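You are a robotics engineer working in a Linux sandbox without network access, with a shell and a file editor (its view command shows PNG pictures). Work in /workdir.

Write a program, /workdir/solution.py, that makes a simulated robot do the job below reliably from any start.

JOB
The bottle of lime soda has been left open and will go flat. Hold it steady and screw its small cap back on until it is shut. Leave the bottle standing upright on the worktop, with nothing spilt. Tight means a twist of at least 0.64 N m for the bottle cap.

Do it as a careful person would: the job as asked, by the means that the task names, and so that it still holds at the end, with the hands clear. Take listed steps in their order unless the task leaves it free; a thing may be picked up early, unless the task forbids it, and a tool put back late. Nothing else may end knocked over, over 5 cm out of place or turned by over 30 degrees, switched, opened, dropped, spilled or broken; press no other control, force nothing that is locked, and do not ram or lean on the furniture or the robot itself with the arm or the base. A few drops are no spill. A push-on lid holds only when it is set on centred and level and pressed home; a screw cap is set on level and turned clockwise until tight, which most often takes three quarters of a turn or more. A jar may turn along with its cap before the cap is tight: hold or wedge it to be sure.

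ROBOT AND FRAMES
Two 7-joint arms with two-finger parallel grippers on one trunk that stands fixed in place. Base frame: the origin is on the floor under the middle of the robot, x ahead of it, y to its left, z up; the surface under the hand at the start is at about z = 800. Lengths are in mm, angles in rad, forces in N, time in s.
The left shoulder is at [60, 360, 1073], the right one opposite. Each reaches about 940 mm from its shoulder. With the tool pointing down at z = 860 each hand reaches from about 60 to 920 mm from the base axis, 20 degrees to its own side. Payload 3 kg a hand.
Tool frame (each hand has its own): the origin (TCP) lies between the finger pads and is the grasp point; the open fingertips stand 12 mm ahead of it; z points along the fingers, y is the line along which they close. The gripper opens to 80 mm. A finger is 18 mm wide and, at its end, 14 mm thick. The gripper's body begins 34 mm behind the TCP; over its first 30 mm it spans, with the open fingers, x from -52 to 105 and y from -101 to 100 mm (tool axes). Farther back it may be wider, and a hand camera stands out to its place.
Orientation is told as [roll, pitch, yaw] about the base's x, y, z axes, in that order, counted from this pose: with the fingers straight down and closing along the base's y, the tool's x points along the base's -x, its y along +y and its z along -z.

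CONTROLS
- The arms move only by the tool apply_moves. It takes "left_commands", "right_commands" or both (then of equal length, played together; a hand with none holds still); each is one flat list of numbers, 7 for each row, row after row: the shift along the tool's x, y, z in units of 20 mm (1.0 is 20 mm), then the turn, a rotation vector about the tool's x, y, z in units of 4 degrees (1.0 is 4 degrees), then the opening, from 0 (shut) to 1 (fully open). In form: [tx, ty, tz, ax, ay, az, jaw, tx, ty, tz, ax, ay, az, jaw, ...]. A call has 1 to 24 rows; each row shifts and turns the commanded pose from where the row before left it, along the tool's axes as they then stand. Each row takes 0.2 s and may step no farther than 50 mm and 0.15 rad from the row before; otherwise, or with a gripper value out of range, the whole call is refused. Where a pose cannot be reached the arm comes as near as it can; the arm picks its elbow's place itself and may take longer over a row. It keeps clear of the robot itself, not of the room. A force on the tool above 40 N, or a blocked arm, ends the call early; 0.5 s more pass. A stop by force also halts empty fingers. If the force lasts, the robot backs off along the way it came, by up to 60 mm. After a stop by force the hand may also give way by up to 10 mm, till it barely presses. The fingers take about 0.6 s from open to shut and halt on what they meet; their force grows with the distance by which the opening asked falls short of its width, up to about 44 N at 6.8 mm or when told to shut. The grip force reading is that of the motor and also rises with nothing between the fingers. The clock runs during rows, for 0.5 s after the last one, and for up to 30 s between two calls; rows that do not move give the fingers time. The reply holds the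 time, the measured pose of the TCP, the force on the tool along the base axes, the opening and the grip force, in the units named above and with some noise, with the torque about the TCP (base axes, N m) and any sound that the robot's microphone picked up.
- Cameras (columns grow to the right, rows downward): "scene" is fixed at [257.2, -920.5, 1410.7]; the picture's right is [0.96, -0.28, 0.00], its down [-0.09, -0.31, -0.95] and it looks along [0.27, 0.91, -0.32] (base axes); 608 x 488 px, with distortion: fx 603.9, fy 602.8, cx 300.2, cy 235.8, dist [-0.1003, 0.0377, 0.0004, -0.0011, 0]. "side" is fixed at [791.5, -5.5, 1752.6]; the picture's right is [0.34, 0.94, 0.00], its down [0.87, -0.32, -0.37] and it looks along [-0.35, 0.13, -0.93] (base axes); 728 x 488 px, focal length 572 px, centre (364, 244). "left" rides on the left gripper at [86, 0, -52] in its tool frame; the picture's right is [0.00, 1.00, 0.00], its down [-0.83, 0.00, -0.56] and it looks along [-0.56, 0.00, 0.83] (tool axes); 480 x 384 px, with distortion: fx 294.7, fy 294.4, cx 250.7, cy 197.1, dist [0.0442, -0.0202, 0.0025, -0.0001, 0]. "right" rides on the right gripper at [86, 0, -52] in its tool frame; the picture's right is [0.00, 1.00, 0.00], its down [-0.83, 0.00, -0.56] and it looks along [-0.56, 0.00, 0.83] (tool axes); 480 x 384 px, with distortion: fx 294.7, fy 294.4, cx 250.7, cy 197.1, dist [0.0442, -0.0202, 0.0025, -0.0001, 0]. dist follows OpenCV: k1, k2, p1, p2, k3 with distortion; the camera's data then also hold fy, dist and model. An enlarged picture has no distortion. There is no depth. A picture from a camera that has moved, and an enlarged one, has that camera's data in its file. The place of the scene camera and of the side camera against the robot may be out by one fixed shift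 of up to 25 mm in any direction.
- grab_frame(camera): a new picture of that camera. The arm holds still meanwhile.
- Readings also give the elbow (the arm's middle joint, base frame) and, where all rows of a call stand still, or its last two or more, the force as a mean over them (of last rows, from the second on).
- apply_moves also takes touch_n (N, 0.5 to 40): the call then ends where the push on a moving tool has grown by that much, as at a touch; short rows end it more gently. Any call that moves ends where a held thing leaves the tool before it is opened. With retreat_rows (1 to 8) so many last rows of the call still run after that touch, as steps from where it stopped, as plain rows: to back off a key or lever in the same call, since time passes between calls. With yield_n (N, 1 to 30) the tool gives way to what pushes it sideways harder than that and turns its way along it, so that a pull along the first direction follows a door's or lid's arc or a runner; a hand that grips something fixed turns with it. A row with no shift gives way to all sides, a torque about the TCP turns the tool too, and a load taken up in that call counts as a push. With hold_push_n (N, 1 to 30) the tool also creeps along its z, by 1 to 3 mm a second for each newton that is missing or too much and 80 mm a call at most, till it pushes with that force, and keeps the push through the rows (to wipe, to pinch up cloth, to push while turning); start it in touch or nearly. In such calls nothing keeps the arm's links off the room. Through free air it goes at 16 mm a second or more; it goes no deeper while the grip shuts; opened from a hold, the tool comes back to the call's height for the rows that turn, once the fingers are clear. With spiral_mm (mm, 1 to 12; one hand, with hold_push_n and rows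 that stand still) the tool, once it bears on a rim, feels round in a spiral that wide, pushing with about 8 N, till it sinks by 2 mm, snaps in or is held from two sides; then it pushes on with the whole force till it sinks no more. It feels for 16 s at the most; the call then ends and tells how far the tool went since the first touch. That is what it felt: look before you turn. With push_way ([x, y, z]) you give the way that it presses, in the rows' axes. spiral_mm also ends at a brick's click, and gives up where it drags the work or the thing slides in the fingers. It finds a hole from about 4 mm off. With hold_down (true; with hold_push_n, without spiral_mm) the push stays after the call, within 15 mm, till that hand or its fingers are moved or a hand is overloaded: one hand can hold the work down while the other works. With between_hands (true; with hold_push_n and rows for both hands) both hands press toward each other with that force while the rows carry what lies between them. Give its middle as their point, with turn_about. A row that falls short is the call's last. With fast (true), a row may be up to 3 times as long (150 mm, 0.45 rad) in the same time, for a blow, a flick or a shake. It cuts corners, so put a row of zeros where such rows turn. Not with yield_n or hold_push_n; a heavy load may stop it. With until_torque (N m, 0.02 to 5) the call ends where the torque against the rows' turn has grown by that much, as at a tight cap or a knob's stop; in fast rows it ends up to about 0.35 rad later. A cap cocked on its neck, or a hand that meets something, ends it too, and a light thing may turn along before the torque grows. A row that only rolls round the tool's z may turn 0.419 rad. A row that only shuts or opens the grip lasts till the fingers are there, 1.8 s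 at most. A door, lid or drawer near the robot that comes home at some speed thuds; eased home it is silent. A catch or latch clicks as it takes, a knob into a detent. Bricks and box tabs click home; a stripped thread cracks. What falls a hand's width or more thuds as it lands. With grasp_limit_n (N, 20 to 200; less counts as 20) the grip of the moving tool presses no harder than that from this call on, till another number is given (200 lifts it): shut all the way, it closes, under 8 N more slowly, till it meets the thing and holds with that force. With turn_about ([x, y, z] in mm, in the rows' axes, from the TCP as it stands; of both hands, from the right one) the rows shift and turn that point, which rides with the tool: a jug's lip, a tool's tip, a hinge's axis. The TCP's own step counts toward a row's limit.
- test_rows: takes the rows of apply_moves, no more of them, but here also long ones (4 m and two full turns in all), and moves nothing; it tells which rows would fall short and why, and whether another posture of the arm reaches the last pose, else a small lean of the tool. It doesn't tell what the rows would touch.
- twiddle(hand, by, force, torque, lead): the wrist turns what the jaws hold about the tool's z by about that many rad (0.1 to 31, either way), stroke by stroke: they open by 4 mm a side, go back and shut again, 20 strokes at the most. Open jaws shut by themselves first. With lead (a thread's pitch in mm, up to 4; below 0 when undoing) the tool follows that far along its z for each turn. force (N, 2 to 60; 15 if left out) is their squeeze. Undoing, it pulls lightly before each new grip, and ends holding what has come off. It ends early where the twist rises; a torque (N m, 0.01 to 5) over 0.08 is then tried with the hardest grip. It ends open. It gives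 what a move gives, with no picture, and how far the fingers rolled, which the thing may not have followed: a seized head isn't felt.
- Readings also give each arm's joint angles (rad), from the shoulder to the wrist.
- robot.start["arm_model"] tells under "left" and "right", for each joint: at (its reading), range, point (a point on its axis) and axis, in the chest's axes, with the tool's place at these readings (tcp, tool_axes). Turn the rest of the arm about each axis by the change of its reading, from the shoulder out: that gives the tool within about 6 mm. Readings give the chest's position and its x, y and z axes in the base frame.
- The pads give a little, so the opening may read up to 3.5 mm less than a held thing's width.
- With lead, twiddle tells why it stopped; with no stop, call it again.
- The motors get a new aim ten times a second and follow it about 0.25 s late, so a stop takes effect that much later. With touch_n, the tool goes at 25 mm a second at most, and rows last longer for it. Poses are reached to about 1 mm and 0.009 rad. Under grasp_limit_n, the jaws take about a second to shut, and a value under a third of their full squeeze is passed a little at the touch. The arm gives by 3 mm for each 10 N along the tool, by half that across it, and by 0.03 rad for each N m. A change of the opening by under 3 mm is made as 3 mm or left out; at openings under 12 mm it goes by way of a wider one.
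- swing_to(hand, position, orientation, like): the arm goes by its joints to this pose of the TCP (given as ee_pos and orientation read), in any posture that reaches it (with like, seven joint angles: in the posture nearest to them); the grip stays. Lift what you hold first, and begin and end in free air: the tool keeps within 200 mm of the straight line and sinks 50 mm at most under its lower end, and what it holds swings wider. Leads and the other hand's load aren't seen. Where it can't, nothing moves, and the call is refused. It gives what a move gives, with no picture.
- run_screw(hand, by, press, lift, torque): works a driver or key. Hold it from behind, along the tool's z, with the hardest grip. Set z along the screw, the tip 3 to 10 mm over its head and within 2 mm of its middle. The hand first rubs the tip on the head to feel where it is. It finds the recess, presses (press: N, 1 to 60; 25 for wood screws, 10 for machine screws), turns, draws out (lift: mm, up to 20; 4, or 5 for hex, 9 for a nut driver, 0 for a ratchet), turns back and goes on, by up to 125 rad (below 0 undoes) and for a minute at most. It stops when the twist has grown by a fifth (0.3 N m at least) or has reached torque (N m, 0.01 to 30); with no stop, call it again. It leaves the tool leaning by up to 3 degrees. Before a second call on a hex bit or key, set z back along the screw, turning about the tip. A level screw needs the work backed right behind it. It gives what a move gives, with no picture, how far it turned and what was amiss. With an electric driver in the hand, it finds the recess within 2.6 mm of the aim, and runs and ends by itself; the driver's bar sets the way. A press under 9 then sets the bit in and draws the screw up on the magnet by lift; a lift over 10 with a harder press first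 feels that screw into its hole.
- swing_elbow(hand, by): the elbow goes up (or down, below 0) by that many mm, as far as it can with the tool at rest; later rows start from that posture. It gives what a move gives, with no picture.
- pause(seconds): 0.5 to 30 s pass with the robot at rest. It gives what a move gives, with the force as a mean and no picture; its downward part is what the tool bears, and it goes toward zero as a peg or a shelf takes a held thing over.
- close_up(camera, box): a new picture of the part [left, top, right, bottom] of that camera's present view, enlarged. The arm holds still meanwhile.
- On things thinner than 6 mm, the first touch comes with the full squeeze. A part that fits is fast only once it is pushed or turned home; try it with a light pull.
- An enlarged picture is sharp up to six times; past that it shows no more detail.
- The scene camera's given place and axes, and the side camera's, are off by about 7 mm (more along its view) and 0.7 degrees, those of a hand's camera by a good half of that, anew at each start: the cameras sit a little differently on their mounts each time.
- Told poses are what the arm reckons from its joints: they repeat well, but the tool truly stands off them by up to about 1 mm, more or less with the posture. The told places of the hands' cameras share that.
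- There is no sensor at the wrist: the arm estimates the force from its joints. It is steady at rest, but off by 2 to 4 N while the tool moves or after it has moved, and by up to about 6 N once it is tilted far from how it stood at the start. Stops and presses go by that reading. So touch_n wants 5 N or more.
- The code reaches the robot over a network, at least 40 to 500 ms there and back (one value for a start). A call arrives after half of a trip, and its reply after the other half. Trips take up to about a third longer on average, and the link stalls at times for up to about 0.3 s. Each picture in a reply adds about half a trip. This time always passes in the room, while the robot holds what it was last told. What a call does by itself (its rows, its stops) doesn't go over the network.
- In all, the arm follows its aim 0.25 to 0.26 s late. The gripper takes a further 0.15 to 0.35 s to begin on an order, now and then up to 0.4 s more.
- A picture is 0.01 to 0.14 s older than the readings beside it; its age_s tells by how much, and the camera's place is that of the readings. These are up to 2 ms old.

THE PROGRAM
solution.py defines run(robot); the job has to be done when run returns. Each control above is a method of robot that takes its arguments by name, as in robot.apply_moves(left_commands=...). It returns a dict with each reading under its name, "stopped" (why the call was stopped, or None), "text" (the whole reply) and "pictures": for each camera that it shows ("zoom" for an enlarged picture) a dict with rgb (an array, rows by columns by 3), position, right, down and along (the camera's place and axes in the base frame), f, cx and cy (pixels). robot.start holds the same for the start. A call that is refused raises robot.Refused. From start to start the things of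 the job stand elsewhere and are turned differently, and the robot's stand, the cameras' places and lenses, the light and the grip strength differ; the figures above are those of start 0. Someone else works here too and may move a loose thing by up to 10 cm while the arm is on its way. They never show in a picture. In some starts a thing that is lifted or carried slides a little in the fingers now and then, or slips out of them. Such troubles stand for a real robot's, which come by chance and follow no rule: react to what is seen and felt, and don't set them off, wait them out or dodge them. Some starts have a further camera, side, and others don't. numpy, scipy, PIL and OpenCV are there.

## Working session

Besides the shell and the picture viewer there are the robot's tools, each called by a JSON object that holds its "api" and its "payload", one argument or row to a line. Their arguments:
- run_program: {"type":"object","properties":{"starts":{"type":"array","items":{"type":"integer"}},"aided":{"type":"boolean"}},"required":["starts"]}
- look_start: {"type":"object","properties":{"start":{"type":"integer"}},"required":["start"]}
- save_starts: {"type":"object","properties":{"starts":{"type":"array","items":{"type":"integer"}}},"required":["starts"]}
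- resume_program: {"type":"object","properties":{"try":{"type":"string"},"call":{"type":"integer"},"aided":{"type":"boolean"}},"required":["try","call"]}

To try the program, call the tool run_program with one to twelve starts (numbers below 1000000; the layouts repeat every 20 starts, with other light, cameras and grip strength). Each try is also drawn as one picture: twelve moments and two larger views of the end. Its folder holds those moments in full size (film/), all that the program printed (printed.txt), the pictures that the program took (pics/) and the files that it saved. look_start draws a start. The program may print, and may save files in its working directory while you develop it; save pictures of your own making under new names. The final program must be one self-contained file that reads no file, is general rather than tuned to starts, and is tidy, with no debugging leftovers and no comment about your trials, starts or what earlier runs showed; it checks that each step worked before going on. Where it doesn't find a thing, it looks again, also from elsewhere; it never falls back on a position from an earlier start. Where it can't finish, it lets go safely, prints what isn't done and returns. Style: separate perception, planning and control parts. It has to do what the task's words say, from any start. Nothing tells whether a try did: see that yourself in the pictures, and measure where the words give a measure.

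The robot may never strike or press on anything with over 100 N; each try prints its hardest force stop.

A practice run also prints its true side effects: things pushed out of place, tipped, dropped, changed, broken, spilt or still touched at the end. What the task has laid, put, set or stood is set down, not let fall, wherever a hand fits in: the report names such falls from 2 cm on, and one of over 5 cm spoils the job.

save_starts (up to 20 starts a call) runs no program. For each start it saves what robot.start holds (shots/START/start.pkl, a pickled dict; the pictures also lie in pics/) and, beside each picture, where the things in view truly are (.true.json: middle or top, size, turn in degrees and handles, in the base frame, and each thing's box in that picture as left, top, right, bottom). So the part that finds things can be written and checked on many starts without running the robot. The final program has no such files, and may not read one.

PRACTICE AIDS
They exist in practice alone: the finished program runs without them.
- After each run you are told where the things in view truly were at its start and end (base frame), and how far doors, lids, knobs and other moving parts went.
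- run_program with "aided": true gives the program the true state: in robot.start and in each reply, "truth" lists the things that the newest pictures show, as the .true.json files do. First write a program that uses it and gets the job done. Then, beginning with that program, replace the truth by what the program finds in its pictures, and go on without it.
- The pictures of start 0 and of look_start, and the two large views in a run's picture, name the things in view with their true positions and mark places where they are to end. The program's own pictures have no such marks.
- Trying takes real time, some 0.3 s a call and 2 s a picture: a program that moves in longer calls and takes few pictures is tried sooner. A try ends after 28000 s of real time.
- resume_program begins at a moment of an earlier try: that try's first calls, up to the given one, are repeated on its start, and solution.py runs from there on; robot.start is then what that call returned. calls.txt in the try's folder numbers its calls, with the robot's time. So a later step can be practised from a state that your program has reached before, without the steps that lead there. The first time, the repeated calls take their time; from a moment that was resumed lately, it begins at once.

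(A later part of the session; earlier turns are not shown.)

View /workdir/dev/v.png

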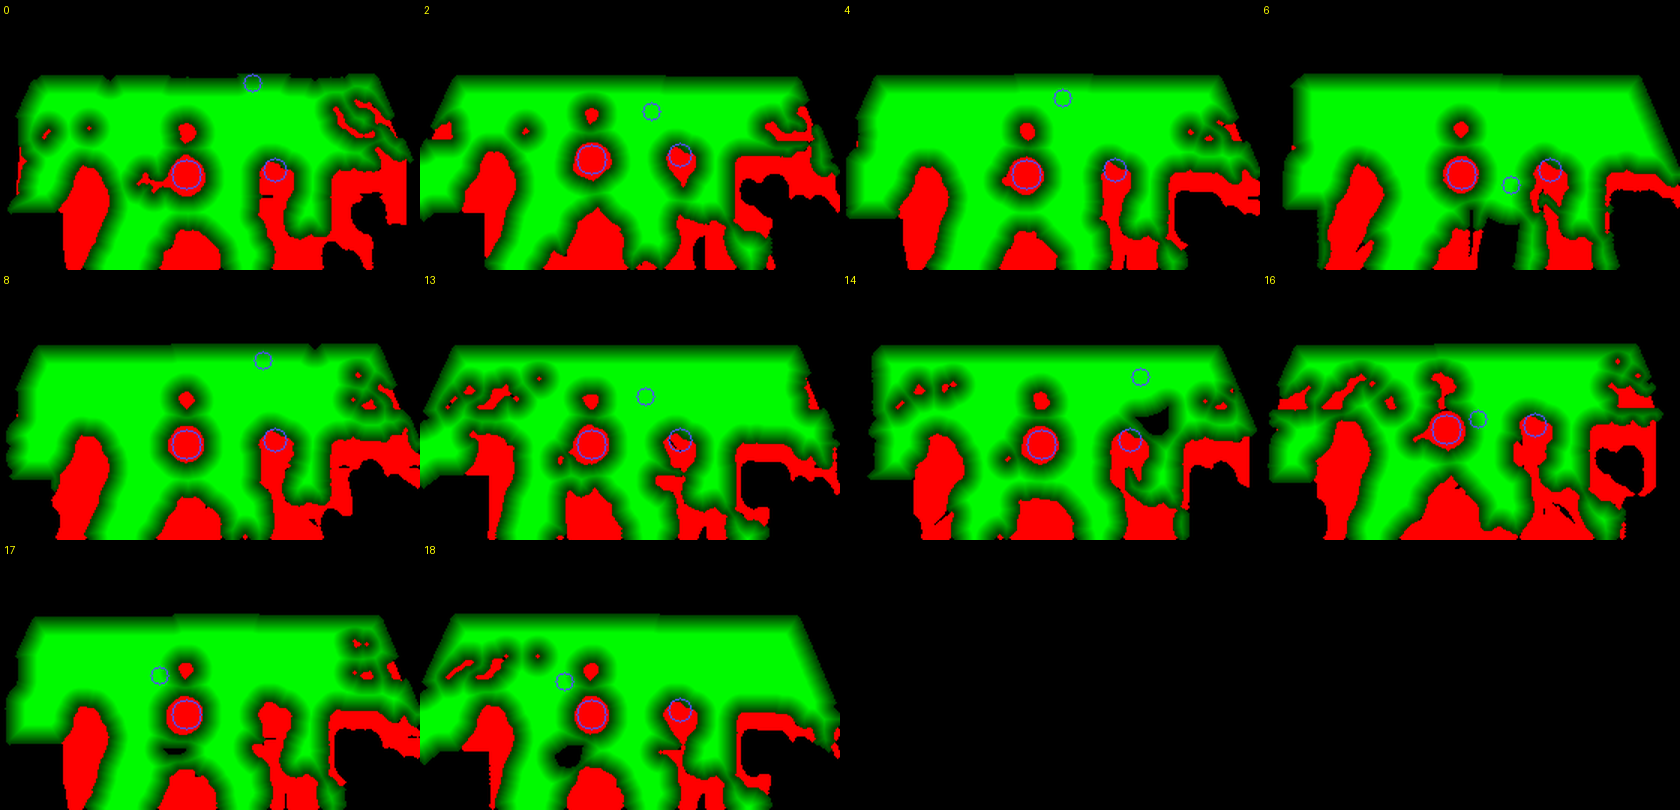

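```bash
cd /workdir && ls -la . src dev runs && cat src/10_head.py src/15_dims.py src/20_geom.py src/30_view.py
```

```text
.:
total 40
drwxr-xr-x  8 agent agent 4096 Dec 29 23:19 .
drwxr-xr-x 22 root  root  4096 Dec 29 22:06 ..
drwxr-xr-x  2 agent agent 4096 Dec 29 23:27 dev
drwxr-xr-x  2 agent agent 4096 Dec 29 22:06 pics
drwxr-xr-x 19 agent agent 4096 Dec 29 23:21 runs
drwxr-xr-x 22 agent agent 4096 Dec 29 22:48 shots
-rw-r--r--  1 agent agent 5066 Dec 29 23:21 solution.py
drwxr-xr-x  2 agent agent 4096 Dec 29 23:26 src
drwxr-xr-x  3 agent agent 4096 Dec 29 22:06 start0

dev:
total 14848
drwxr-xr-x 2 agent agent    4096 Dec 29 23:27 .
drwxr-xr-x 8 agent agent    4096 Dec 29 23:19 ..
-rw-r--r-- 1 agent agent    4514 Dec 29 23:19 ba.py
-rw-r--r-- 1 agent agent    2744 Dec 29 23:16 base.py
-rw-r--r-- 1 agent agent     960 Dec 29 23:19 data.py
-rw-r--r-- 1 agent agent    1377 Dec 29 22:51 e1.py
-rw-r--r-- 1 agent agent     899 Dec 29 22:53 e2.py
-rw-r--r-- 1 agent agent     745 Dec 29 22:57 e3.py
-rw-r--r-- 1 agent agent     906 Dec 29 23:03 e4.py
-rw-r--r-- 1 agent agent     941 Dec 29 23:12 e5.py
-rw-r--r-- 1 agent agent     458 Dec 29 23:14 e6.py
-rw-r--r-- 1 agent agent    2392 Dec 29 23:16 e7.py
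-rw-r--r-- 1 agent agent     896 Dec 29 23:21 e8.py
-rw-r--r-- 1 agent agent    1426 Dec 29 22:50 kin.py
-rw-r--r-- 1 agent agent 4857982 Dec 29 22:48 left.png
-rw-r--r-- 1 agent agent     665 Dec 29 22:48 mont.py
-rw-r--r-- 1 agent agent 4755972 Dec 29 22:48 right.png
-rw-r--r-- 1 agent agent 5155209 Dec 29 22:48 scene.png
-rw-r--r-- 1 agent agent     798 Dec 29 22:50 t1.py
-rw-r--r-- 1 agent agent     740 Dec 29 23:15 t2.py
-rw-r--r-- 1 agent agent     526 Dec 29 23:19 t3.py
-rw-r--r-- 1 agent agent    1857 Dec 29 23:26 t4.py
-rw-r--r-- 1 agent agent     998 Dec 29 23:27 t5.py
-rw-r--r-- 1 agent agent  337366 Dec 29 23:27 v.png

runs:
total 76
drwxr-xr-x 19 agent agent 4096 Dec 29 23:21 .
drwxr-xr-x  8 agent agent 4096 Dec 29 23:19 ..
drwxr-xr-x  4 agent agent 4096 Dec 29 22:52 002_start15
drwxr-xr-x  4 agent agent 4096 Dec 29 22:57 003_start15
drwxr-xr-x  4 agent agent 4096 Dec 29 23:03 004_start15
drwxr-xr-x  4 agent agent 4096 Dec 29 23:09 005_start15
drwxr-xr-x  4 agent agent 4096 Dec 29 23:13 006_start15
drwxr-xr-x  3 agent agent 4096 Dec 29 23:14 007_start15
drwxr-xr-x  4 agent agent 4096 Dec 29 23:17 008_start0
drwxr-xr-x  4 agent agent 4096 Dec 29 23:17 008_start13
drwxr-xr-x  4 agent agent 4096 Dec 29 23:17 008_start14
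drwxr-xr-x  4 agent agent 4096 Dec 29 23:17 008_start16
drwxr-xr-x  4 agent agent 4096 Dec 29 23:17 008_start17
drwxr-xr-x  4 agent agent 4096 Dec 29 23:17 008_start18
drwxr-xr-x  4 agent agent 4096 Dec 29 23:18 008_start2
drwxr-xr-x  4 agent agent 4096 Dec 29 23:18 008_start4
drwxr-xr-x  4 agent agent 4096 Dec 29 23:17 008_start6
drwxr-xr-x  4 agent agent 4096 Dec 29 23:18 008_start8
drwxr-xr-x  4 agent agent 4096 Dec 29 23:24 009_start15

src:
total 40
drwxr-xr-x 2 agent agent  4096 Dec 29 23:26 .
drwxr-xr-x 8 agent agent  4096 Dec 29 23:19 ..
-rw-r--r-- 1 agent agent   651 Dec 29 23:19 10_head.py
-rw-r--r-- 1 agent agent   686 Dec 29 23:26 15_dims.py
-rw-r--r-- 1 agent agent  1236 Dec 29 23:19 20_geom.py
-rw-r--r-- 1 agent agent  8129 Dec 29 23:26 30_view.py
-rw-r--r-- 1 agent agent 10713 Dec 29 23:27 40_things.py
"""Screws the cap back onto an open soda bottle with two arms.

One hand holds the bottle from the side, and first brings it within the other arm's reach if need be.
The other hand picks the cap up from above, sets it on the neck and turns it until the twist shows it tight.
The parts of this file: dimensions, geometry, perception, planning, control, and the job's steps.
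Lengths are in mm, angles in rad, forces in N and torques in N m; places are in the base frame.
"""
from dataclasses import dataclass

import cv2
import numpy as np
from scipy import ndimage
from scipy.optimize import least_squares
from scipy.spatial.transform import Rotation

# ------------------------------------------------------------------ dimensions

WORKTOP = 800.0                 # its rough height; each thing's own height is taken from the pictures
HANDS = ("left", "right")

# The bottle, with heights counted from its foot. The ring is the white one that stays on the neck.
BOTTLE_RADIUS, BOTTLE_HEIGHT = 32.0, 214.0
LABEL_RADIUS = 32.3
LABEL_BANDS = ((82.3, 97.2), (140.7, 146.3))
RING_OUTER, RING_INNER, RING_LOW, RING_TOP = 15.2, 13.1, 194.3, 197.8

# The cap, with heights counted from its open edge. Its top edge is rounded, so its outline is a little lower.
CAP_RADIUS, CAP_HEIGHT = 15.9, 16.0
CAP_CROWN_RADIUS, CAP_CROWN_HEIGHT = 15.6, 14.5

# ------------------------------------------------------------------ geometry

UP = np.array([0.0, 0.0, 1.0])
FINGERS_DOWN = np.diag([-1.0, 1.0, -1.0])


def unit(v):
    return v / np.linalg.norm(v, axis=-1, keepdims=True)


def turn(axis, angle):
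    """The matrix of a turn about a unit axis."""
    x, y, z = axis
    k = np.array([[0.0, -z, y], [z, 0.0, -x], [-y, x, 0.0]])
    return np.eye(3) + np.sin(angle) * k + (1.0 - np.cos(angle)) * k @ k


def bearing(v):
    return float(np.arctan2(v[1], v[0]))


def way(heading):
    return np.array([np.cos(heading), np.sin(heading), 0.0])


def at_height(place, z):
    return np.array([place[0], place[1], z], float)


def apart(a, b):
    """The distance between places, seen from above."""
    return np.linalg.norm(np.asarray(a)[..., :2] - np.asarray(b)[..., :2], axis=-1)


def from_above(heading, lean=0.0):
    """Tool axes with the fingers down, or leaning forward, and the camera looking toward the heading."""
    return turn(UP, heading) @ turn([0.0, 1.0, 0.0], -lean) @ FINGERS_DOWN


def from_side(heading):
    """Tool axes with the fingers level toward the heading and the camera on top."""
    return np.column_stack([UP, np.cross(way(heading), UP), way(heading)])


# ------------------------------------------------------------------ perception: pictures and outlines

WHITE, PURPLE = 0, 1


class View:
    """A picture and its camera, whose told place is put right by a shift along the camera's own axes."""

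    def __init__(self, picture, shift=(0.0, 0.0, 0.0)):
        self.rgb = np.asarray(picture["rgb"], np.float32)
        told = np.array([picture["right"], picture["down"], picture["along"]], float)
        self.axes = Rotation.from_matrix(told).as_matrix()
        self.position = np.asarray(picture["position"], float) + np.asarray(shift) @ self.axes
        self.focal = np.array([picture["f"], picture.get("fy", picture["f"])], float)
        self.centre = np.array([picture["cx"], picture["cy"]], float)
        self.dist = np.asarray(picture.get("dist", np.zeros(5)), float)
        self.size = np.array(self.rgb.shape[1::-1])
        red, green, blue = cv2.split(cv2.GaussianBlur(self.rgb, (0, 0), 1.0))
        self.channels = np.stack([self.rgb.min(axis=2),
                                  400.0 * (np.minimum(red, blue) - green) / (red + green + blue + 40.0)])

    def project(self, points):
        """Columns and rows of points; those behind the camera fall far outside the picture."""
        local = (np.asarray(points, float) - self.position) @ self.axes.T
        depth = np.maximum(local[..., 2], 1e-3)
        x, y = np.clip(local[..., 0] / depth, -9, 9), np.clip(local[..., 1] / depth, -9, 9)
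        k1, k2, p1, p2, k3 = self.dist
        r2 = np.minimum(x * x + y * y, 1.5)
        radial = 1.0 + k1 * r2 + k2 * r2 ** 2 + k3 * r2 ** 3
        bent = np.stack([x * radial + 2 * p1 * x * y + p2 * (r2 + 2 * x * x),
                         y * radial + 2 * p2 * x * y + p1 * (r2 + 2 * y * y)], axis=-1)
        return np.where(local[..., 2:] > 1.0, bent * self.focal + self.centre, -1e4)

    def on_level(self, pixel, z):
        """Where the ray through a pixel meets the height z, or None."""
        flat = (np.asarray(pixel, float) - self.centre) / self.focal
        x, y = cv2.undistortPoints(flat.reshape(1, 1, 2), np.eye(3), self.dist)[0, 0]
        ray = np.array([x, y, 1.0]) @ self.axes
        reach = (z - self.position[2]) / ray[2] if abs(ray[2]) > 0.05 else -1.0
        return self.position + reach * ray if reach > 0 else None

    def shows(self, pixels, border=3):
        return np.all((pixels >= border) & (pixels < self.size - border), axis=-1)

    def pixels_per_mm(self, point):
        return self.focal[0] / max((point - self.position) @ self.axes[2], 1.0)


@dataclass
class Outline:
    """Points on a thing's edges, the edges' directions, points on their stronger side, and the channel to use."""
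    points: np.ndarray
    tangents: np.ndarray
    inner: np.ndarray
    channel: np.ndarray

    @staticmethod
    def join(*parts):
        return Outline(*(np.concatenate([getattr(part, name) for part in parts])
                         for name in ("points", "tangents", "inner", "channel")))

    def placed(self, origin, axes=np.eye(3)):
        return Outline(self.points @ axes.T + origin, self.tangents @ axes.T,
                       self.inner @ axes.T + origin, self.channel)

    def seen_in(self, view):
        """The points' pixels and the unit normals toward the stronger side."""
        pixels = view.project(self.points)
        along = view.project(self.points + 0.1 * self.tangents) - pixels
        normals = along[:, ::-1] * [1.0, -1.0] / (np.linalg.norm(along, axis=1, keepdims=True) + 1e-9)
        side = np.sum(normals * (view.project(self.inner) - pixels), axis=1)
        return pixels, normals * np.where(side < 0, -1.0, 1.0)[:, None]


def line_edge(start, end, inward, count, channel=WHITE):
    points = np.linspace(start, end, count)
    tangent = unit(np.subtract(end, start, dtype=float))
    return Outline(points, np.tile(tangent, (count, 1)), points + inward, np.full(count, channel))


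def arc_edge(radius, z, angles, inward, channel=WHITE):
    """Part of a circle about the z axis; inward is the step (outward, up) to the stronger side."""
    out = np.column_stack([np.cos(angles), np.sin(angles), np.zeros(len(angles))])
    points = radius * out + z * UP
    return Outline(points, np.cross(UP, out), points + inward[0] * out + inward[1] * UP,
                   np.full(len(angles), channel))


def flank_edges(radius, low, high, eye, count, channel=WHITE):
    """The two sides of a cylinder about the z axis, as seen from the eye."""
    half = np.arccos(min(radius / max(np.hypot(eye[0], eye[1]), 1e-6), 1.0))
    outs = [way(bearing(eye) + side * half) for side in (-1, 1)]
    return Outline.join(*(line_edge(radius * out + low * UP, radius * out + high * UP, -out, count, channel)
                          for out in outs))


@dataclass
class Fit:
    """A fitted shape's values, and the share of its edge points that the picture bears out."""
    values: np.ndarray
    support: float


def sample(layers, channel, pixels):
    index = np.broadcast_to(channel.reshape((-1,) + (1,) * (pixels.ndim - 2)), pixels.shape[:-1])
    return ndimage.map_coordinates(layers, [index, pixels[..., 1], pixels[..., 0]], order=1, mode="nearest")


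def slope_across(view, channel, pixels, normals, blur):
    """How fast each point's channel rises along its normal, at an array of pixels for each point."""
    layers = ndimage.gaussian_filter(view.channels, (0, blur, blur))
    step = normals[:, None, :]
    rise = sample(layers, channel, pixels + step) - sample(layers, channel, pixels - step)
    return rise * view.shows(pixels)


def best_overlay(view, outline, reach):
    """The outline's pixels, shifted by up to reach mm and scaled a little so as to lie best on the edges."""
    pixels, normals = outline.seen_in(view)
    reach = reach * view.pixels_per_mm(outline.points.mean(axis=0))
    stride = max(reach / 20.0, 1.0)
    steps = np.arange(-reach, reach + 0.1, stride)
    shifts = np.stack(np.meshgrid(steps, steps), axis=-1).reshape(-1, 1, 2)
    middle = pixels.mean(axis=0)
    trials = np.concatenate([middle + scale * (pixels - middle) + shifts for scale in np.linspace(0.91, 1.09, 7)])
    slope = slope_across(view, outline.channel, trials.transpose(1, 0, 2), normals, max(stride, 1.2))
    return trials[np.argmax(np.tanh(slope / 15.0).sum(axis=0))]


def nearest_edges(view, channel, pixels, normals, reach):
    """For each point, the distance along its normal to the clearest edge within reach, and that edge's slope."""
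    steps = np.arange(-reach, reach + 0.01, 0.25)
    slope = slope_across(view, channel, pixels[:, None] + steps[:, None] * normals[:, None], normals, 1.0)
    peak = np.zeros(slope.shape, bool)
    peak[:, 1:-1] = (slope[:, 1:-1] >= slope[:, :-2]) & (slope[:, 1:-1] > slope[:, 2:])
    best = np.argmax(slope * peak * np.exp(-0.5 * (steps / reach) ** 2), axis=1)
    return steps[best], (slope * peak)[np.arange(len(best)), best]


def fit_outline(view, shape, guess, spread, reach):
    """Fits shape(values), an Outline, to the edges in a view.

    The values start at guess and are held to it as far as spread says; the outline may lie off by reach mm.
    """
    guess, spread = np.asarray(guess, float), np.asarray(spread, float)
    outline = shape(guess)
    pixels, normals = best_overlay(view, outline, reach), outline.seen_in(view)[1]
    values = guess
    for search, softness in ((6.0, 50.0), (6.0, 1.5), (4.0, 1.0), (2.5, 0.7)):
        offset, slope = nearest_edges(view, outline.channel, pixels, normals, search)
        edges = pixels + offset[:, None] * normals
        weights = np.sqrt(np.clip(slope / 20.0, 0.0, 1.0))

        def cost(trial):
            miss = np.sum((view.project(shape(trial).points) - edges) * normals, axis=1)
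            return np.concatenate([weights * softness * np.arctan(miss / softness), (trial - guess) / spread])

        values = least_squares(cost, values, x_scale=spread, max_nfev=15).x
        pixels, normals = shape(values).seen_in(view)
    borne_out = (np.abs(np.sum((pixels - edges) * normals, axis=1)) < 1.5) & (slope > 5.0)
    return Fit(values, float(borne_out.mean()))
```

```bash
cd /workdir && cat src/40_things.py
```

```text
# ------------------------------------------------------------------ perception: the things

def finger_outline():
    """The edges of the white plates on the fully open fingers, in the tool frame."""
    front, inner, outer, tip, heel, step, knee = 9.0, 49.1, 54.0, 10.4, -5.2, 47.7, 55.4
    return Outline.join(*(edge for s in (-1.0, 1.0) for edge in (
        line_edge([front, s * inner, heel + 2], [front, s * inner, tip - 1.5], [0, s, 0], 14),
        line_edge([front, s * outer, heel + 2], [front, s * outer, tip - 3], [0, -s, 0], 10),
        line_edge([front, s * (inner + 1.2), tip], [front, s * (outer - 2), tip], [0, 0, -1], 6),
        line_edge([front - 2, s * step, heel], [3 - front, s * step, heel], [0, s, 0], 12),
        line_edge([front, s * (knee + 1), heel - 1.5], [front, s * (knee + 4.7), heel - 7], [0, -s, 0], 8))))


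def cap_outline(eye):
    """The silhouette of a cap whose open edge is centred on the origin; eye is the camera in that frame."""
    half = np.arccos(min(CAP_RADIUS / max(np.hypot(eye[0], eye[1]), 1e-6), 1.0))
    near = bearing(eye) + np.linspace(-1, 1, 24) * (half - 0.15)
    far = bearing(eye) + np.pi + np.linspace(-1, 1, 28) * (np.pi - half - 0.1)
    return Outline.join(arc_edge(CAP_RADIUS, 0.0, near, (-1.0, 0.5)),
                        arc_edge(CAP_CROWN_RADIUS, CAP_CROWN_HEIGHT, far, (-1.0, -0.5)),
                        flank_edges(CAP_RADIUS, 3.0, 12.0, eye, 6))


def ring_outline(eye, whole):
    """The edges of the neck's ring, seen from above; unless whole, only the half that a cap over it leaves."""
    near = bearing(eye) + np.linspace(-1.3, 1.3, 24)
    parts = [arc_edge(RING_OUTER, RING_LOW, near, (-1.0, 0.5)), arc_edge(RING_INNER, RING_TOP, near, (1.0, 0.0))]
    if whole:
        parts.append(arc_edge(RING_OUTER, RING_TOP, bearing(eye) + np.linspace(1.6, 2 * np.pi - 1.6, 28), (-1, -0.5)))
    return Outline.join(*parts)


def label_outline(eye):
    """The edges of the label's purple bands and of its white middle, for a bottle whose foot is at the origin."""
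    near = bearing(eye) + np.linspace(-1.1, 1.1, 13)
    parts = [flank_edges(LABEL_RADIUS, LABEL_BANDS[0][1] + 4, LABEL_BANDS[1][0] - 4, eye, 10),
             flank_edges(LABEL_RADIUS, LABEL_BANDS[0][0] + 3, LABEL_BANDS[0][1] - 3, eye, 4, PURPLE)]
    for low, high in LABEL_BANDS:
        parts += [arc_edge(LABEL_RADIUS, low, near, (0.0, 1.0), PURPLE),
                  arc_edge(LABEL_RADIUS, high, near, (0.0, -1.0), PURPLE)]
    return Outline.join(*parts)


def fit_camera_shift(picture, tcp, axes):
    """How far a hand's camera sits from its told place, judged by where it sees its own open fingers."""
    view, fingers = View(picture), finger_outline()
    return fit_outline(view, lambda shift: fingers.placed(tcp - shift @ view.axes, axes), np.zeros(3), [6, 6, 6], 12.0)


def fit_upright(view, outline, place, rise, reach):
    """Fits the place of an upright round thing, given as outline(eye); its height may be off by about rise."""
    return fit_outline(view, lambda at: outline(view.position - at).placed(at), place, [reach, reach, rise], reach)


def fit_leaning(view, outline, place, pivot, rise, lean, reach):
    """Fits a round thing's place and its lean (a turn about x and y) about the point at the height pivot."""
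    def shape(values):
        axes = Rotation.from_rotvec([values[3], values[4], 0.0]).as_matrix()
        origin = values[:3] + pivot * (UP - axes[:, 2])
        return outline((view.position - origin) @ axes).placed(origin, axes)

    return fit_outline(view, shape, [*place, 0.0, 0.0], [reach, reach, rise, lean, lean], reach)


def spot_bottle(view):
    """The foot of the place on the worktop that best explains the purple in a picture, or None."""
    purple = view.channels[PURPLE]
    rows, columns = np.nonzero(ndimage.binary_opening(purple > np.median(purple) + 25.0, np.ones((2, 2))))
    feet = []
    for index in np.linspace(0, len(rows) - 1, min(len(rows), 60)).astype(int):
        point = view.on_level((columns[index], rows[index]), WORKTOP + np.mean(LABEL_BANDS[0]))
        if point is not None:
            facing = bearing(point - view.position)
            feet += [at_height(point + LABEL_RADIUS * way(facing + side), WORKTOP) for side in (-0.8, 0.0, 0.8)]
    if not feet:
        return None
    feet = np.array(feet)
    toward = np.arctan2(*(view.position - feet)[:, 1::-1].T)[:, None] + np.linspace(-1.0, 1.0, 7)
    wall = feet[:, None] + LABEL_RADIUS * np.stack([np.cos(toward), np.sin(toward), 0 * toward], axis=-1)

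    def purple_at(z):
        pixels = view.project(wall + z * UP)
        values = sample(view.channels, np.full(len(feet), PURPLE), pixels) - np.median(purple)
        return np.mean(np.clip(values / 40.0, 0.0, 1.0) * view.shows(pixels), axis=1)

    lower, upper = (purple_at(np.mean(band)) for band in LABEL_BANDS)
    score = lower + 0.7 * upper - purple_at(np.mean(LABEL_BANDS) + 4.0) - purple_at(LABEL_BANDS[0][0] - 14.0)
    return feet[np.argmax(score)] if score.max() > 0.45 else None


def silhouette(view, points, grow=0):
    """A mask of the pixels within the points' convex hull."""
    mask = np.zeros(view.rgb.shape[:2], np.uint8)
    pixels = view.project(points)
    pixels = pixels[np.all(np.abs(pixels) < 5000, axis=1)].astype(np.int32)
    if len(pixels) > 2:
        cv2.fillConvexPoly(mask, cv2.convexHull(pixels), 1)
    return cv2.dilate(mask, np.ones((2 * grow + 1, 2 * grow + 1), np.uint8)) > 0


def cylinder_points(foot, radius, height):
    rim = arc_edge(radius, 0.0, np.linspace(0, 2 * np.pi, 24, endpoint=False), (0, 0)).points + foot
    return np.concatenate([rim, rim + height * UP])


def bottle_mask(view, foot):
    return silhouette(view, np.concatenate([cylinder_points(foot, BOTTLE_RADIUS + 4, 165.0),
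                                            cylinder_points(foot, RING_OUTER + 4, BOTTLE_HEIGHT)]), 5)


def finger_mask(view, tcp, axes):
    """A mask of the pixels that the hand's own open fingers take up."""
    corners = np.array([[x, y, z] for x in (-12, 12) for y, z in ((37, 14), (57, 14), (37, -30), (80, -30))], float)
    return np.any([silhouette(view, corners * [1, s, 1] @ axes.T + tcp, 7) for s in (-1, 1)], axis=0)


def spot_caps(view):
    """Places on the worktop of white blobs that have about the cap's size, the likeliest first."""
    white = cv2.GaussianBlur(view.channels[WHITE], (0, 0), 1.0)
    ground = float(np.percentile(white, 35))
    found = []
    for threshold in (ground + 30.0, ground + 60.0, ground + 100.0):
        count, labels, stats, middles = cv2.connectedComponentsWithStats((white > threshold).astype(np.uint8))
        for index in np.flatnonzero(stats[1:, cv2.CC_STAT_AREA] >= 40) + 1:
            middle = view.on_level(middles[index], WORKTOP + CAP_HEIGHT / 2)
            if middle is None or np.linalg.norm(middle - view.position) > 1000.0:
                continue
            place = at_height(middle, WORKTOP)
            expected, blob = silhouette(view, cylinder_points(place, CAP_RADIUS, CAP_HEIGHT)), labels == index
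            overlap = np.sum(expected & blob) / np.sum(expected | blob)
            colour = view.rgb[blob].mean(axis=0)
            if overlap > 0.55 and colour.min() > 0.68 * colour.max():
                found.append((overlap, place))
    places = []
    for _, place in sorted(found, key=lambda entry: -entry[0]):
        if all(apart(place, other) > CAP_RADIUS for other in places):
            places.append(place)
    return places


def busy_pixels(view, valid):
    """A mask of what is not bare worktop: brighter, coloured, or with fine edges as clear glass has."""
    soft = cv2.GaussianBlur(view.rgb, (0, 0), 1.5)
    shade = soft.mean(axis=2)
    ground = np.median(soft[valid & (shade <= np.percentile(shade[valid], 70))], axis=0)
    tone = np.log((soft + 0.5 * ground + 8.0) / (1.5 * ground + 8.0))
    unlike = (tone.mean(axis=2) > 0.75) | (np.ptp(tone, axis=2) > 0.35)
    grey = np.log(view.rgb.mean(axis=2) + 0.5 * ground.mean() + 5.0)
    detail = cv2.GaussianBlur(grey, (0, 0), 0.9) - cv2.GaussianBlur(grey, (0, 0), 1.8)
    energy = np.sqrt(cv2.GaussianBlur(detail ** 2, (0, 0), 2.5))
    edgy = (energy > 2.1 * np.median(energy[valid & ~unlike])) & valid
    span = 2 * int(0.05 * view.focal[0]) + 1
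    disc = cv2.getStructuringElement(cv2.MORPH_ELLIPSE, (span, span))
    padded = np.pad(edgy.astype(np.uint8), span)
    return unlike | (cv2.morphologyEx(padded, cv2.MORPH_CLOSE, disc)[span:-span, span:-span] > 0)


class WorktopMap:
    """Where the worktop is bare and where something stands on it, the bottle aside."""
    CELL = 5.0
    CORNER = np.array([300.0, -700.0])
    SHAPE = (180, 280)

    def __init__(self, sights, bottle):
        """Each sight is a view with a mask of the pixels that are of no use."""
        cells = np.stack(np.indices(self.SHAPE), axis=-1) * self.CELL + self.CORNER
        cells = np.concatenate([cells, np.full(self.SHAPE + (1,), WORKTOP)], axis=-1)
        seen, busy = np.zeros(self.SHAPE), np.zeros(self.SHAPE)
        for view, hidden in sights:
            valid = ~hidden & ~bottle_mask(view, bottle)
            pixels = view.project(cells)
            column, row = np.moveaxis(np.clip(np.round(pixels), 0, view.size - 1).astype(int), -1, 0)
            usable = view.shows(pixels, 8) & valid[row, column]
            seen += usable
            busy += usable & busy_pixels(view, valid)[row, column]
        taken = ndimage.binary_opening(busy > 0.55 * seen)
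        bare = ~taken & ((seen > 0) | (apart(cells, bottle) < 130.0))
        labels, _ = ndimage.label(ndimage.binary_opening(bare, iterations=2))
        bare = labels == np.argmax(np.bincount(labels[labels > 0], minlength=2))
        hull = np.zeros(self.SHAPE, np.uint8)
        cv2.fillConvexPoly(hull, cv2.convexHull(np.argwhere(bare & (seen > 0))[:, ::-1].astype(np.int32)), 1)
        behind_edge = np.maximum.accumulate(hull, axis=0) > 0
        things = taken & ndimage.binary_erosion(behind_edge, iterations=5, border_value=1)
        self._room = ndimage.distance_transform_edt(bare & behind_edge) * self.CELL
        self._gap = ndimage.distance_transform_edt(~things) * self.CELL

    def _read(self, table, places):
        index = (np.asarray(places, float)[..., :2] - self.CORNER) / self.CELL
        return ndimage.map_coordinates(table, np.moveaxis(np.atleast_2d(index), -1, 0), order=1, mode="nearest")

    def room(self, places):
        """The radius of bare worktop around each place."""
        return self._read(self._room, places)

    def gap(self, places):
        """The distance from each place to the nearest thing on the worktop."""
        return self._read(self._gap, places)
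```

```bash
cd /workdir && cat dev/kin.py dev/base.py dev/data.py dev/mont.py; cat dev/e8.py
```

```text
import numpy as np
from scipy.spatial.transform import Rotation as Rot
R0=np.diag([-1.,1,-1])
def rot(axis,a):
    x,y,z=axis; K=np.array([[0,-z,y],[z,0,-x],[-y,x,0]])
    return np.eye(3)+np.sin(a)*K+(1-np.cos(a))*K@K
class Kin:
    def __init__(s,m,chest):
        s.q0=np.array(m['at']); s.lim=np.array(m['range']); s.pt=np.array(m['point'])+chest
        s.ax=np.array(m['axis']); s.ax/=np.linalg.norm(s.ax,axis=1)[:,None]
        s.tcp=np.array(m['tcp'])+chest; s.R=Rot.from_matrix(np.array(m['tool_axes']).T).as_matrix()
    def fk(s,q):
        R=np.eye(3);t=np.zeros(3);P=[];A=[]
        for p,a,d in zip(s.pt,s.ax,q-s.q0):
            P.append(R@p+t);A.append(R@a)
            Q=rot(a,d); t=t+R@(p-Q@p); R=R@Q
        return R@s.tcp+t,R@s.R,np.array(P),np.array(A)
    def ik(s,p,R,q,it=80,margin=0.1):
        q=np.array(q,float)
        for _ in range(it):
            p1,R1,P,A=s.fk(q)
            e=np.r_[(p-p1)/300,Rot.from_matrix(R@R1.T).as_rotvec()]
            if np.linalg.norm(e)<1e-3: return q
            J=np.vstack([np.cross(A,p1-P).T/300,A.T])
            d=J.T@np.linalg.solve(J@J.T+1e-3*np.eye(6),e)
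            q=np.clip(q+d*min(1,0.4/np.abs(d).max()),s.lim[:,0]+margin,s.lim[:,1]-margin)
        return None
def side(heading,up=1):
    z=np.array([np.cos(heading),np.sin(heading),0]);x=np.array([0,0,1.*up])
    return np.column_stack([x,np.cross(z,x),z])
def down(yaw): return rot([0,0,1],yaw)@R0
import pickle
class Rig:
    def __init__(s,robot):
        s.r=robot; s.st=dict(robot.start); s.jaw={h:(1.0 if s.st[h+'_grip_width']>76 else 0.0) for h in('left','right')}
        s.n=0
    def call(s,name,show=True,**kw):
        r=getattr(s.r,name)(**kw); s.st.update(r); s.last=r
        if show:
            print(name,{k:v for k,v in kw.items() if 'commands' not in k},'t',r.get('time'),'STOP',r.get('stopped'),'pics',list(r.get('pictures',{})))
            for h in('left','right'):
                if h+'_ee_pos' in r and (kw.get('hand')==h or h+'_commands' in kw or show==2):
                    print('   ',h,r[h+'_ee_pos'],r[h+'_orientation'],'F',r[h+'_contact_force'],'T',r[h+'_ft_torque'],'w',r[h+'_grip_width'],r[h+'_gripper_force'],'q7',r[h+'_joint angles'][6])
            extra=[l for l in r['text'].split('\n') if not l.startswith(('left_','right_','time','chest','left joints','right joints','stopped in'))]
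            if extra: print('    TEXT',[e[:400] for e in extra])
        return r
    def pose(s,h):
        return np.array(s.st[h+'_ee_pos']),Rot.from_euler('xyz',s.st[h+'_orientation']).as_matrix()@R0
    def rows(s,h,p,R,step=40,turn=0.14,jaw=None,frm=None):
        p0,Ra=frm or s.pose(h); R=Ra if R is None else R
        w=Rot.from_matrix(Ra.T@R).as_rotvec(); d=np.array(p,float)-p0
        n=max(1,int(np.ceil(max(np.linalg.norm(d)/step,np.linalg.norm(w)/turn))))
        if jaw is not None: s.jaw[h]=jaw
        return [[*((Ra@Rot.from_rotvec(w*i/n).as_matrix()).T@d/n/20),*(np.degrees(w)/n/4),s.jaw[h]] for i in range(n)]
    def play(s,h,rows,show=True,**kw):
        for i in range(0,len(rows),24):
            r=s.call('apply_moves',show,**{h+'_commands':[float(v) for row in rows[i:i+24] for v in row]},**kw)
            if r['stopped']: break
        return r
    def move(s,h,p,R=None,step=40,turn=0.14,jaw=None,**kw):
        return s.play(h,s.rows(h,p,R,step,turn,jaw),**kw)
    def grip(s,h,jaw,n=1,**kw):
        s.jaw[h]=jaw; return s.play(h,[[0,0,0,0,0,0,jaw]]*n,**kw)
    def swing(s,h,p,R,like=None):
        kw={} if like is None else {'like':[float(v) for v in like]}
        return s.call('swing_to',hand=h,position=[float(v) for v in p],orientation=[float(v) for v in Rot.from_matrix(R@R0).as_euler('xyz')],**kw)
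    def truth(s):
        return {t['name']:t for t in (s.st['truth']['things'] if isinstance(s.st['truth'],dict) else s.st['truth'])}
def proj(c,P):
    d=np.asarray(P,float)-c['position']; x=d@c['right']/(d@c['along']); y=d@c['down']/(d@c['along'])
    if 'dist' in c:
        k1,k2,p1,p2,k3=c['dist']; r=x*x+y*y; f=1+k1*r+k2*r*r+k3*r**3
        x,y=x*f+2*p1*x*y+p2*(r+2*x*x),y*f+p1*(r+2*y*y)+2*p2*x*y
    return np.stack([c['f']*x+c['cx'],c.get('fy',c['f'])*y+c['cy']],-1)
import pickle,glob,sys,numpy as np
sys.path.insert(0,'/workdir/dev')
from mont import mont
def load(run='008'):
    D={}
    for f in glob.glob(f'/workdir/runs/{run}_start*/**/log.pkl',recursive=True):
        D[int(f.split('_start')[1].split('/')[0])]=pickle.load(open(f,'rb'))
    return dict(sorted(D.items()))
import cv2
def src(*names):
    ns={}
    import types
    m=types.ModuleType('sol'); sys.modules['sol']=m
    exec(''.join(open(f).read() for f in sorted(glob.glob('/workdir/src/*.py'))),m.__dict__); return m
def draw(view,outline,scale=1):
    im=view.rgb.astype(np.uint8).copy(); px,n=outline.seen_in(view)
    for p,q in zip(px,n):
        if abs(p).max()<2000:
            cv2.line(im,tuple(np.round(p*16).astype(int)),tuple(np.round((p+4*q)*16).astype(int)),(0,255,0),1,cv2.LINE_AA,4); cv2.circle(im,tuple(np.round(p*16).astype(int)),16,(255,0,0),-1,cv2.LINE_AA,4)
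    return im
np.set_printoptions(precision=2,suppress=True,linewidth=200)
import sys,numpy as np
from PIL import Image,ImageDraw
def mont(files,out,cols=4,w=480,h=384,labels=None):
    rows=(len(files)+cols-1)//cols
    M=Image.new('RGB',(cols*w,rows*h))
    for i,f in enumerate(files):
        im=(Image.open(f) if isinstance(f,str) else Image.fromarray(f)).convert('RGB')
        s=min(w/im.width,h/im.height); im=im.resize((int(im.width*s),int(im.height*s)),Image.LANCZOS)
        ImageDraw.Draw(im).text((4,4),labels[i] if labels else (f[-30:] if isinstance(f,str) else str(i)),fill=(255,255,0))
        M.paste(im,((i%cols)*w,(i//cols)*h))
    M.save(out)
if __name__=='__main__':
    mont(sys.argv[3:],sys.argv[1],int(sys.argv[2]))
def run(robot):
    import warnings; warnings.simplefilter('ignore')
    g=Rig(robot); g.jaw={'left':0.0,'right':0.0}
    def tr():
        g.call('grab_frame',False,camera='right'); T=g.truth(); return [(v['centre'],v['tilt']) for k,v in T.items() if 'bottle' in k]
    g.grip('left',0.0,n=2,grasp_limit_n=40,show=False)
    b=tr()[0][0]
    for dx,dy in((5,0),(4,0),(0,3),(-3,0),(2.2,0),(0,-2),(1.5,0),(0,1)):
        for k in range(2): g.move('right',[b[0]+dx,b[1]+dy,1033],down(0),show=False)
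        p=g.pose('right')[0]
        g.play('right',[[0,0,0.1,0,0,0,0]]*8,touch_n=6,show=False)
        print((p[:2]-b[:2]).round(1),'->',(g.pose('right')[0]-[b[0],b[1],0]).round(1),g.st['right_contact_force'],tr())
        r=g.play('right',[[0,0,-0.1,0,0,0,0]]*int((1034-g.pose('right')[0][2])/2),touch_n=8,show=False)
        if r['stopped']: print('stuck',r['stopped'],g.pose('right')[0]); break
```

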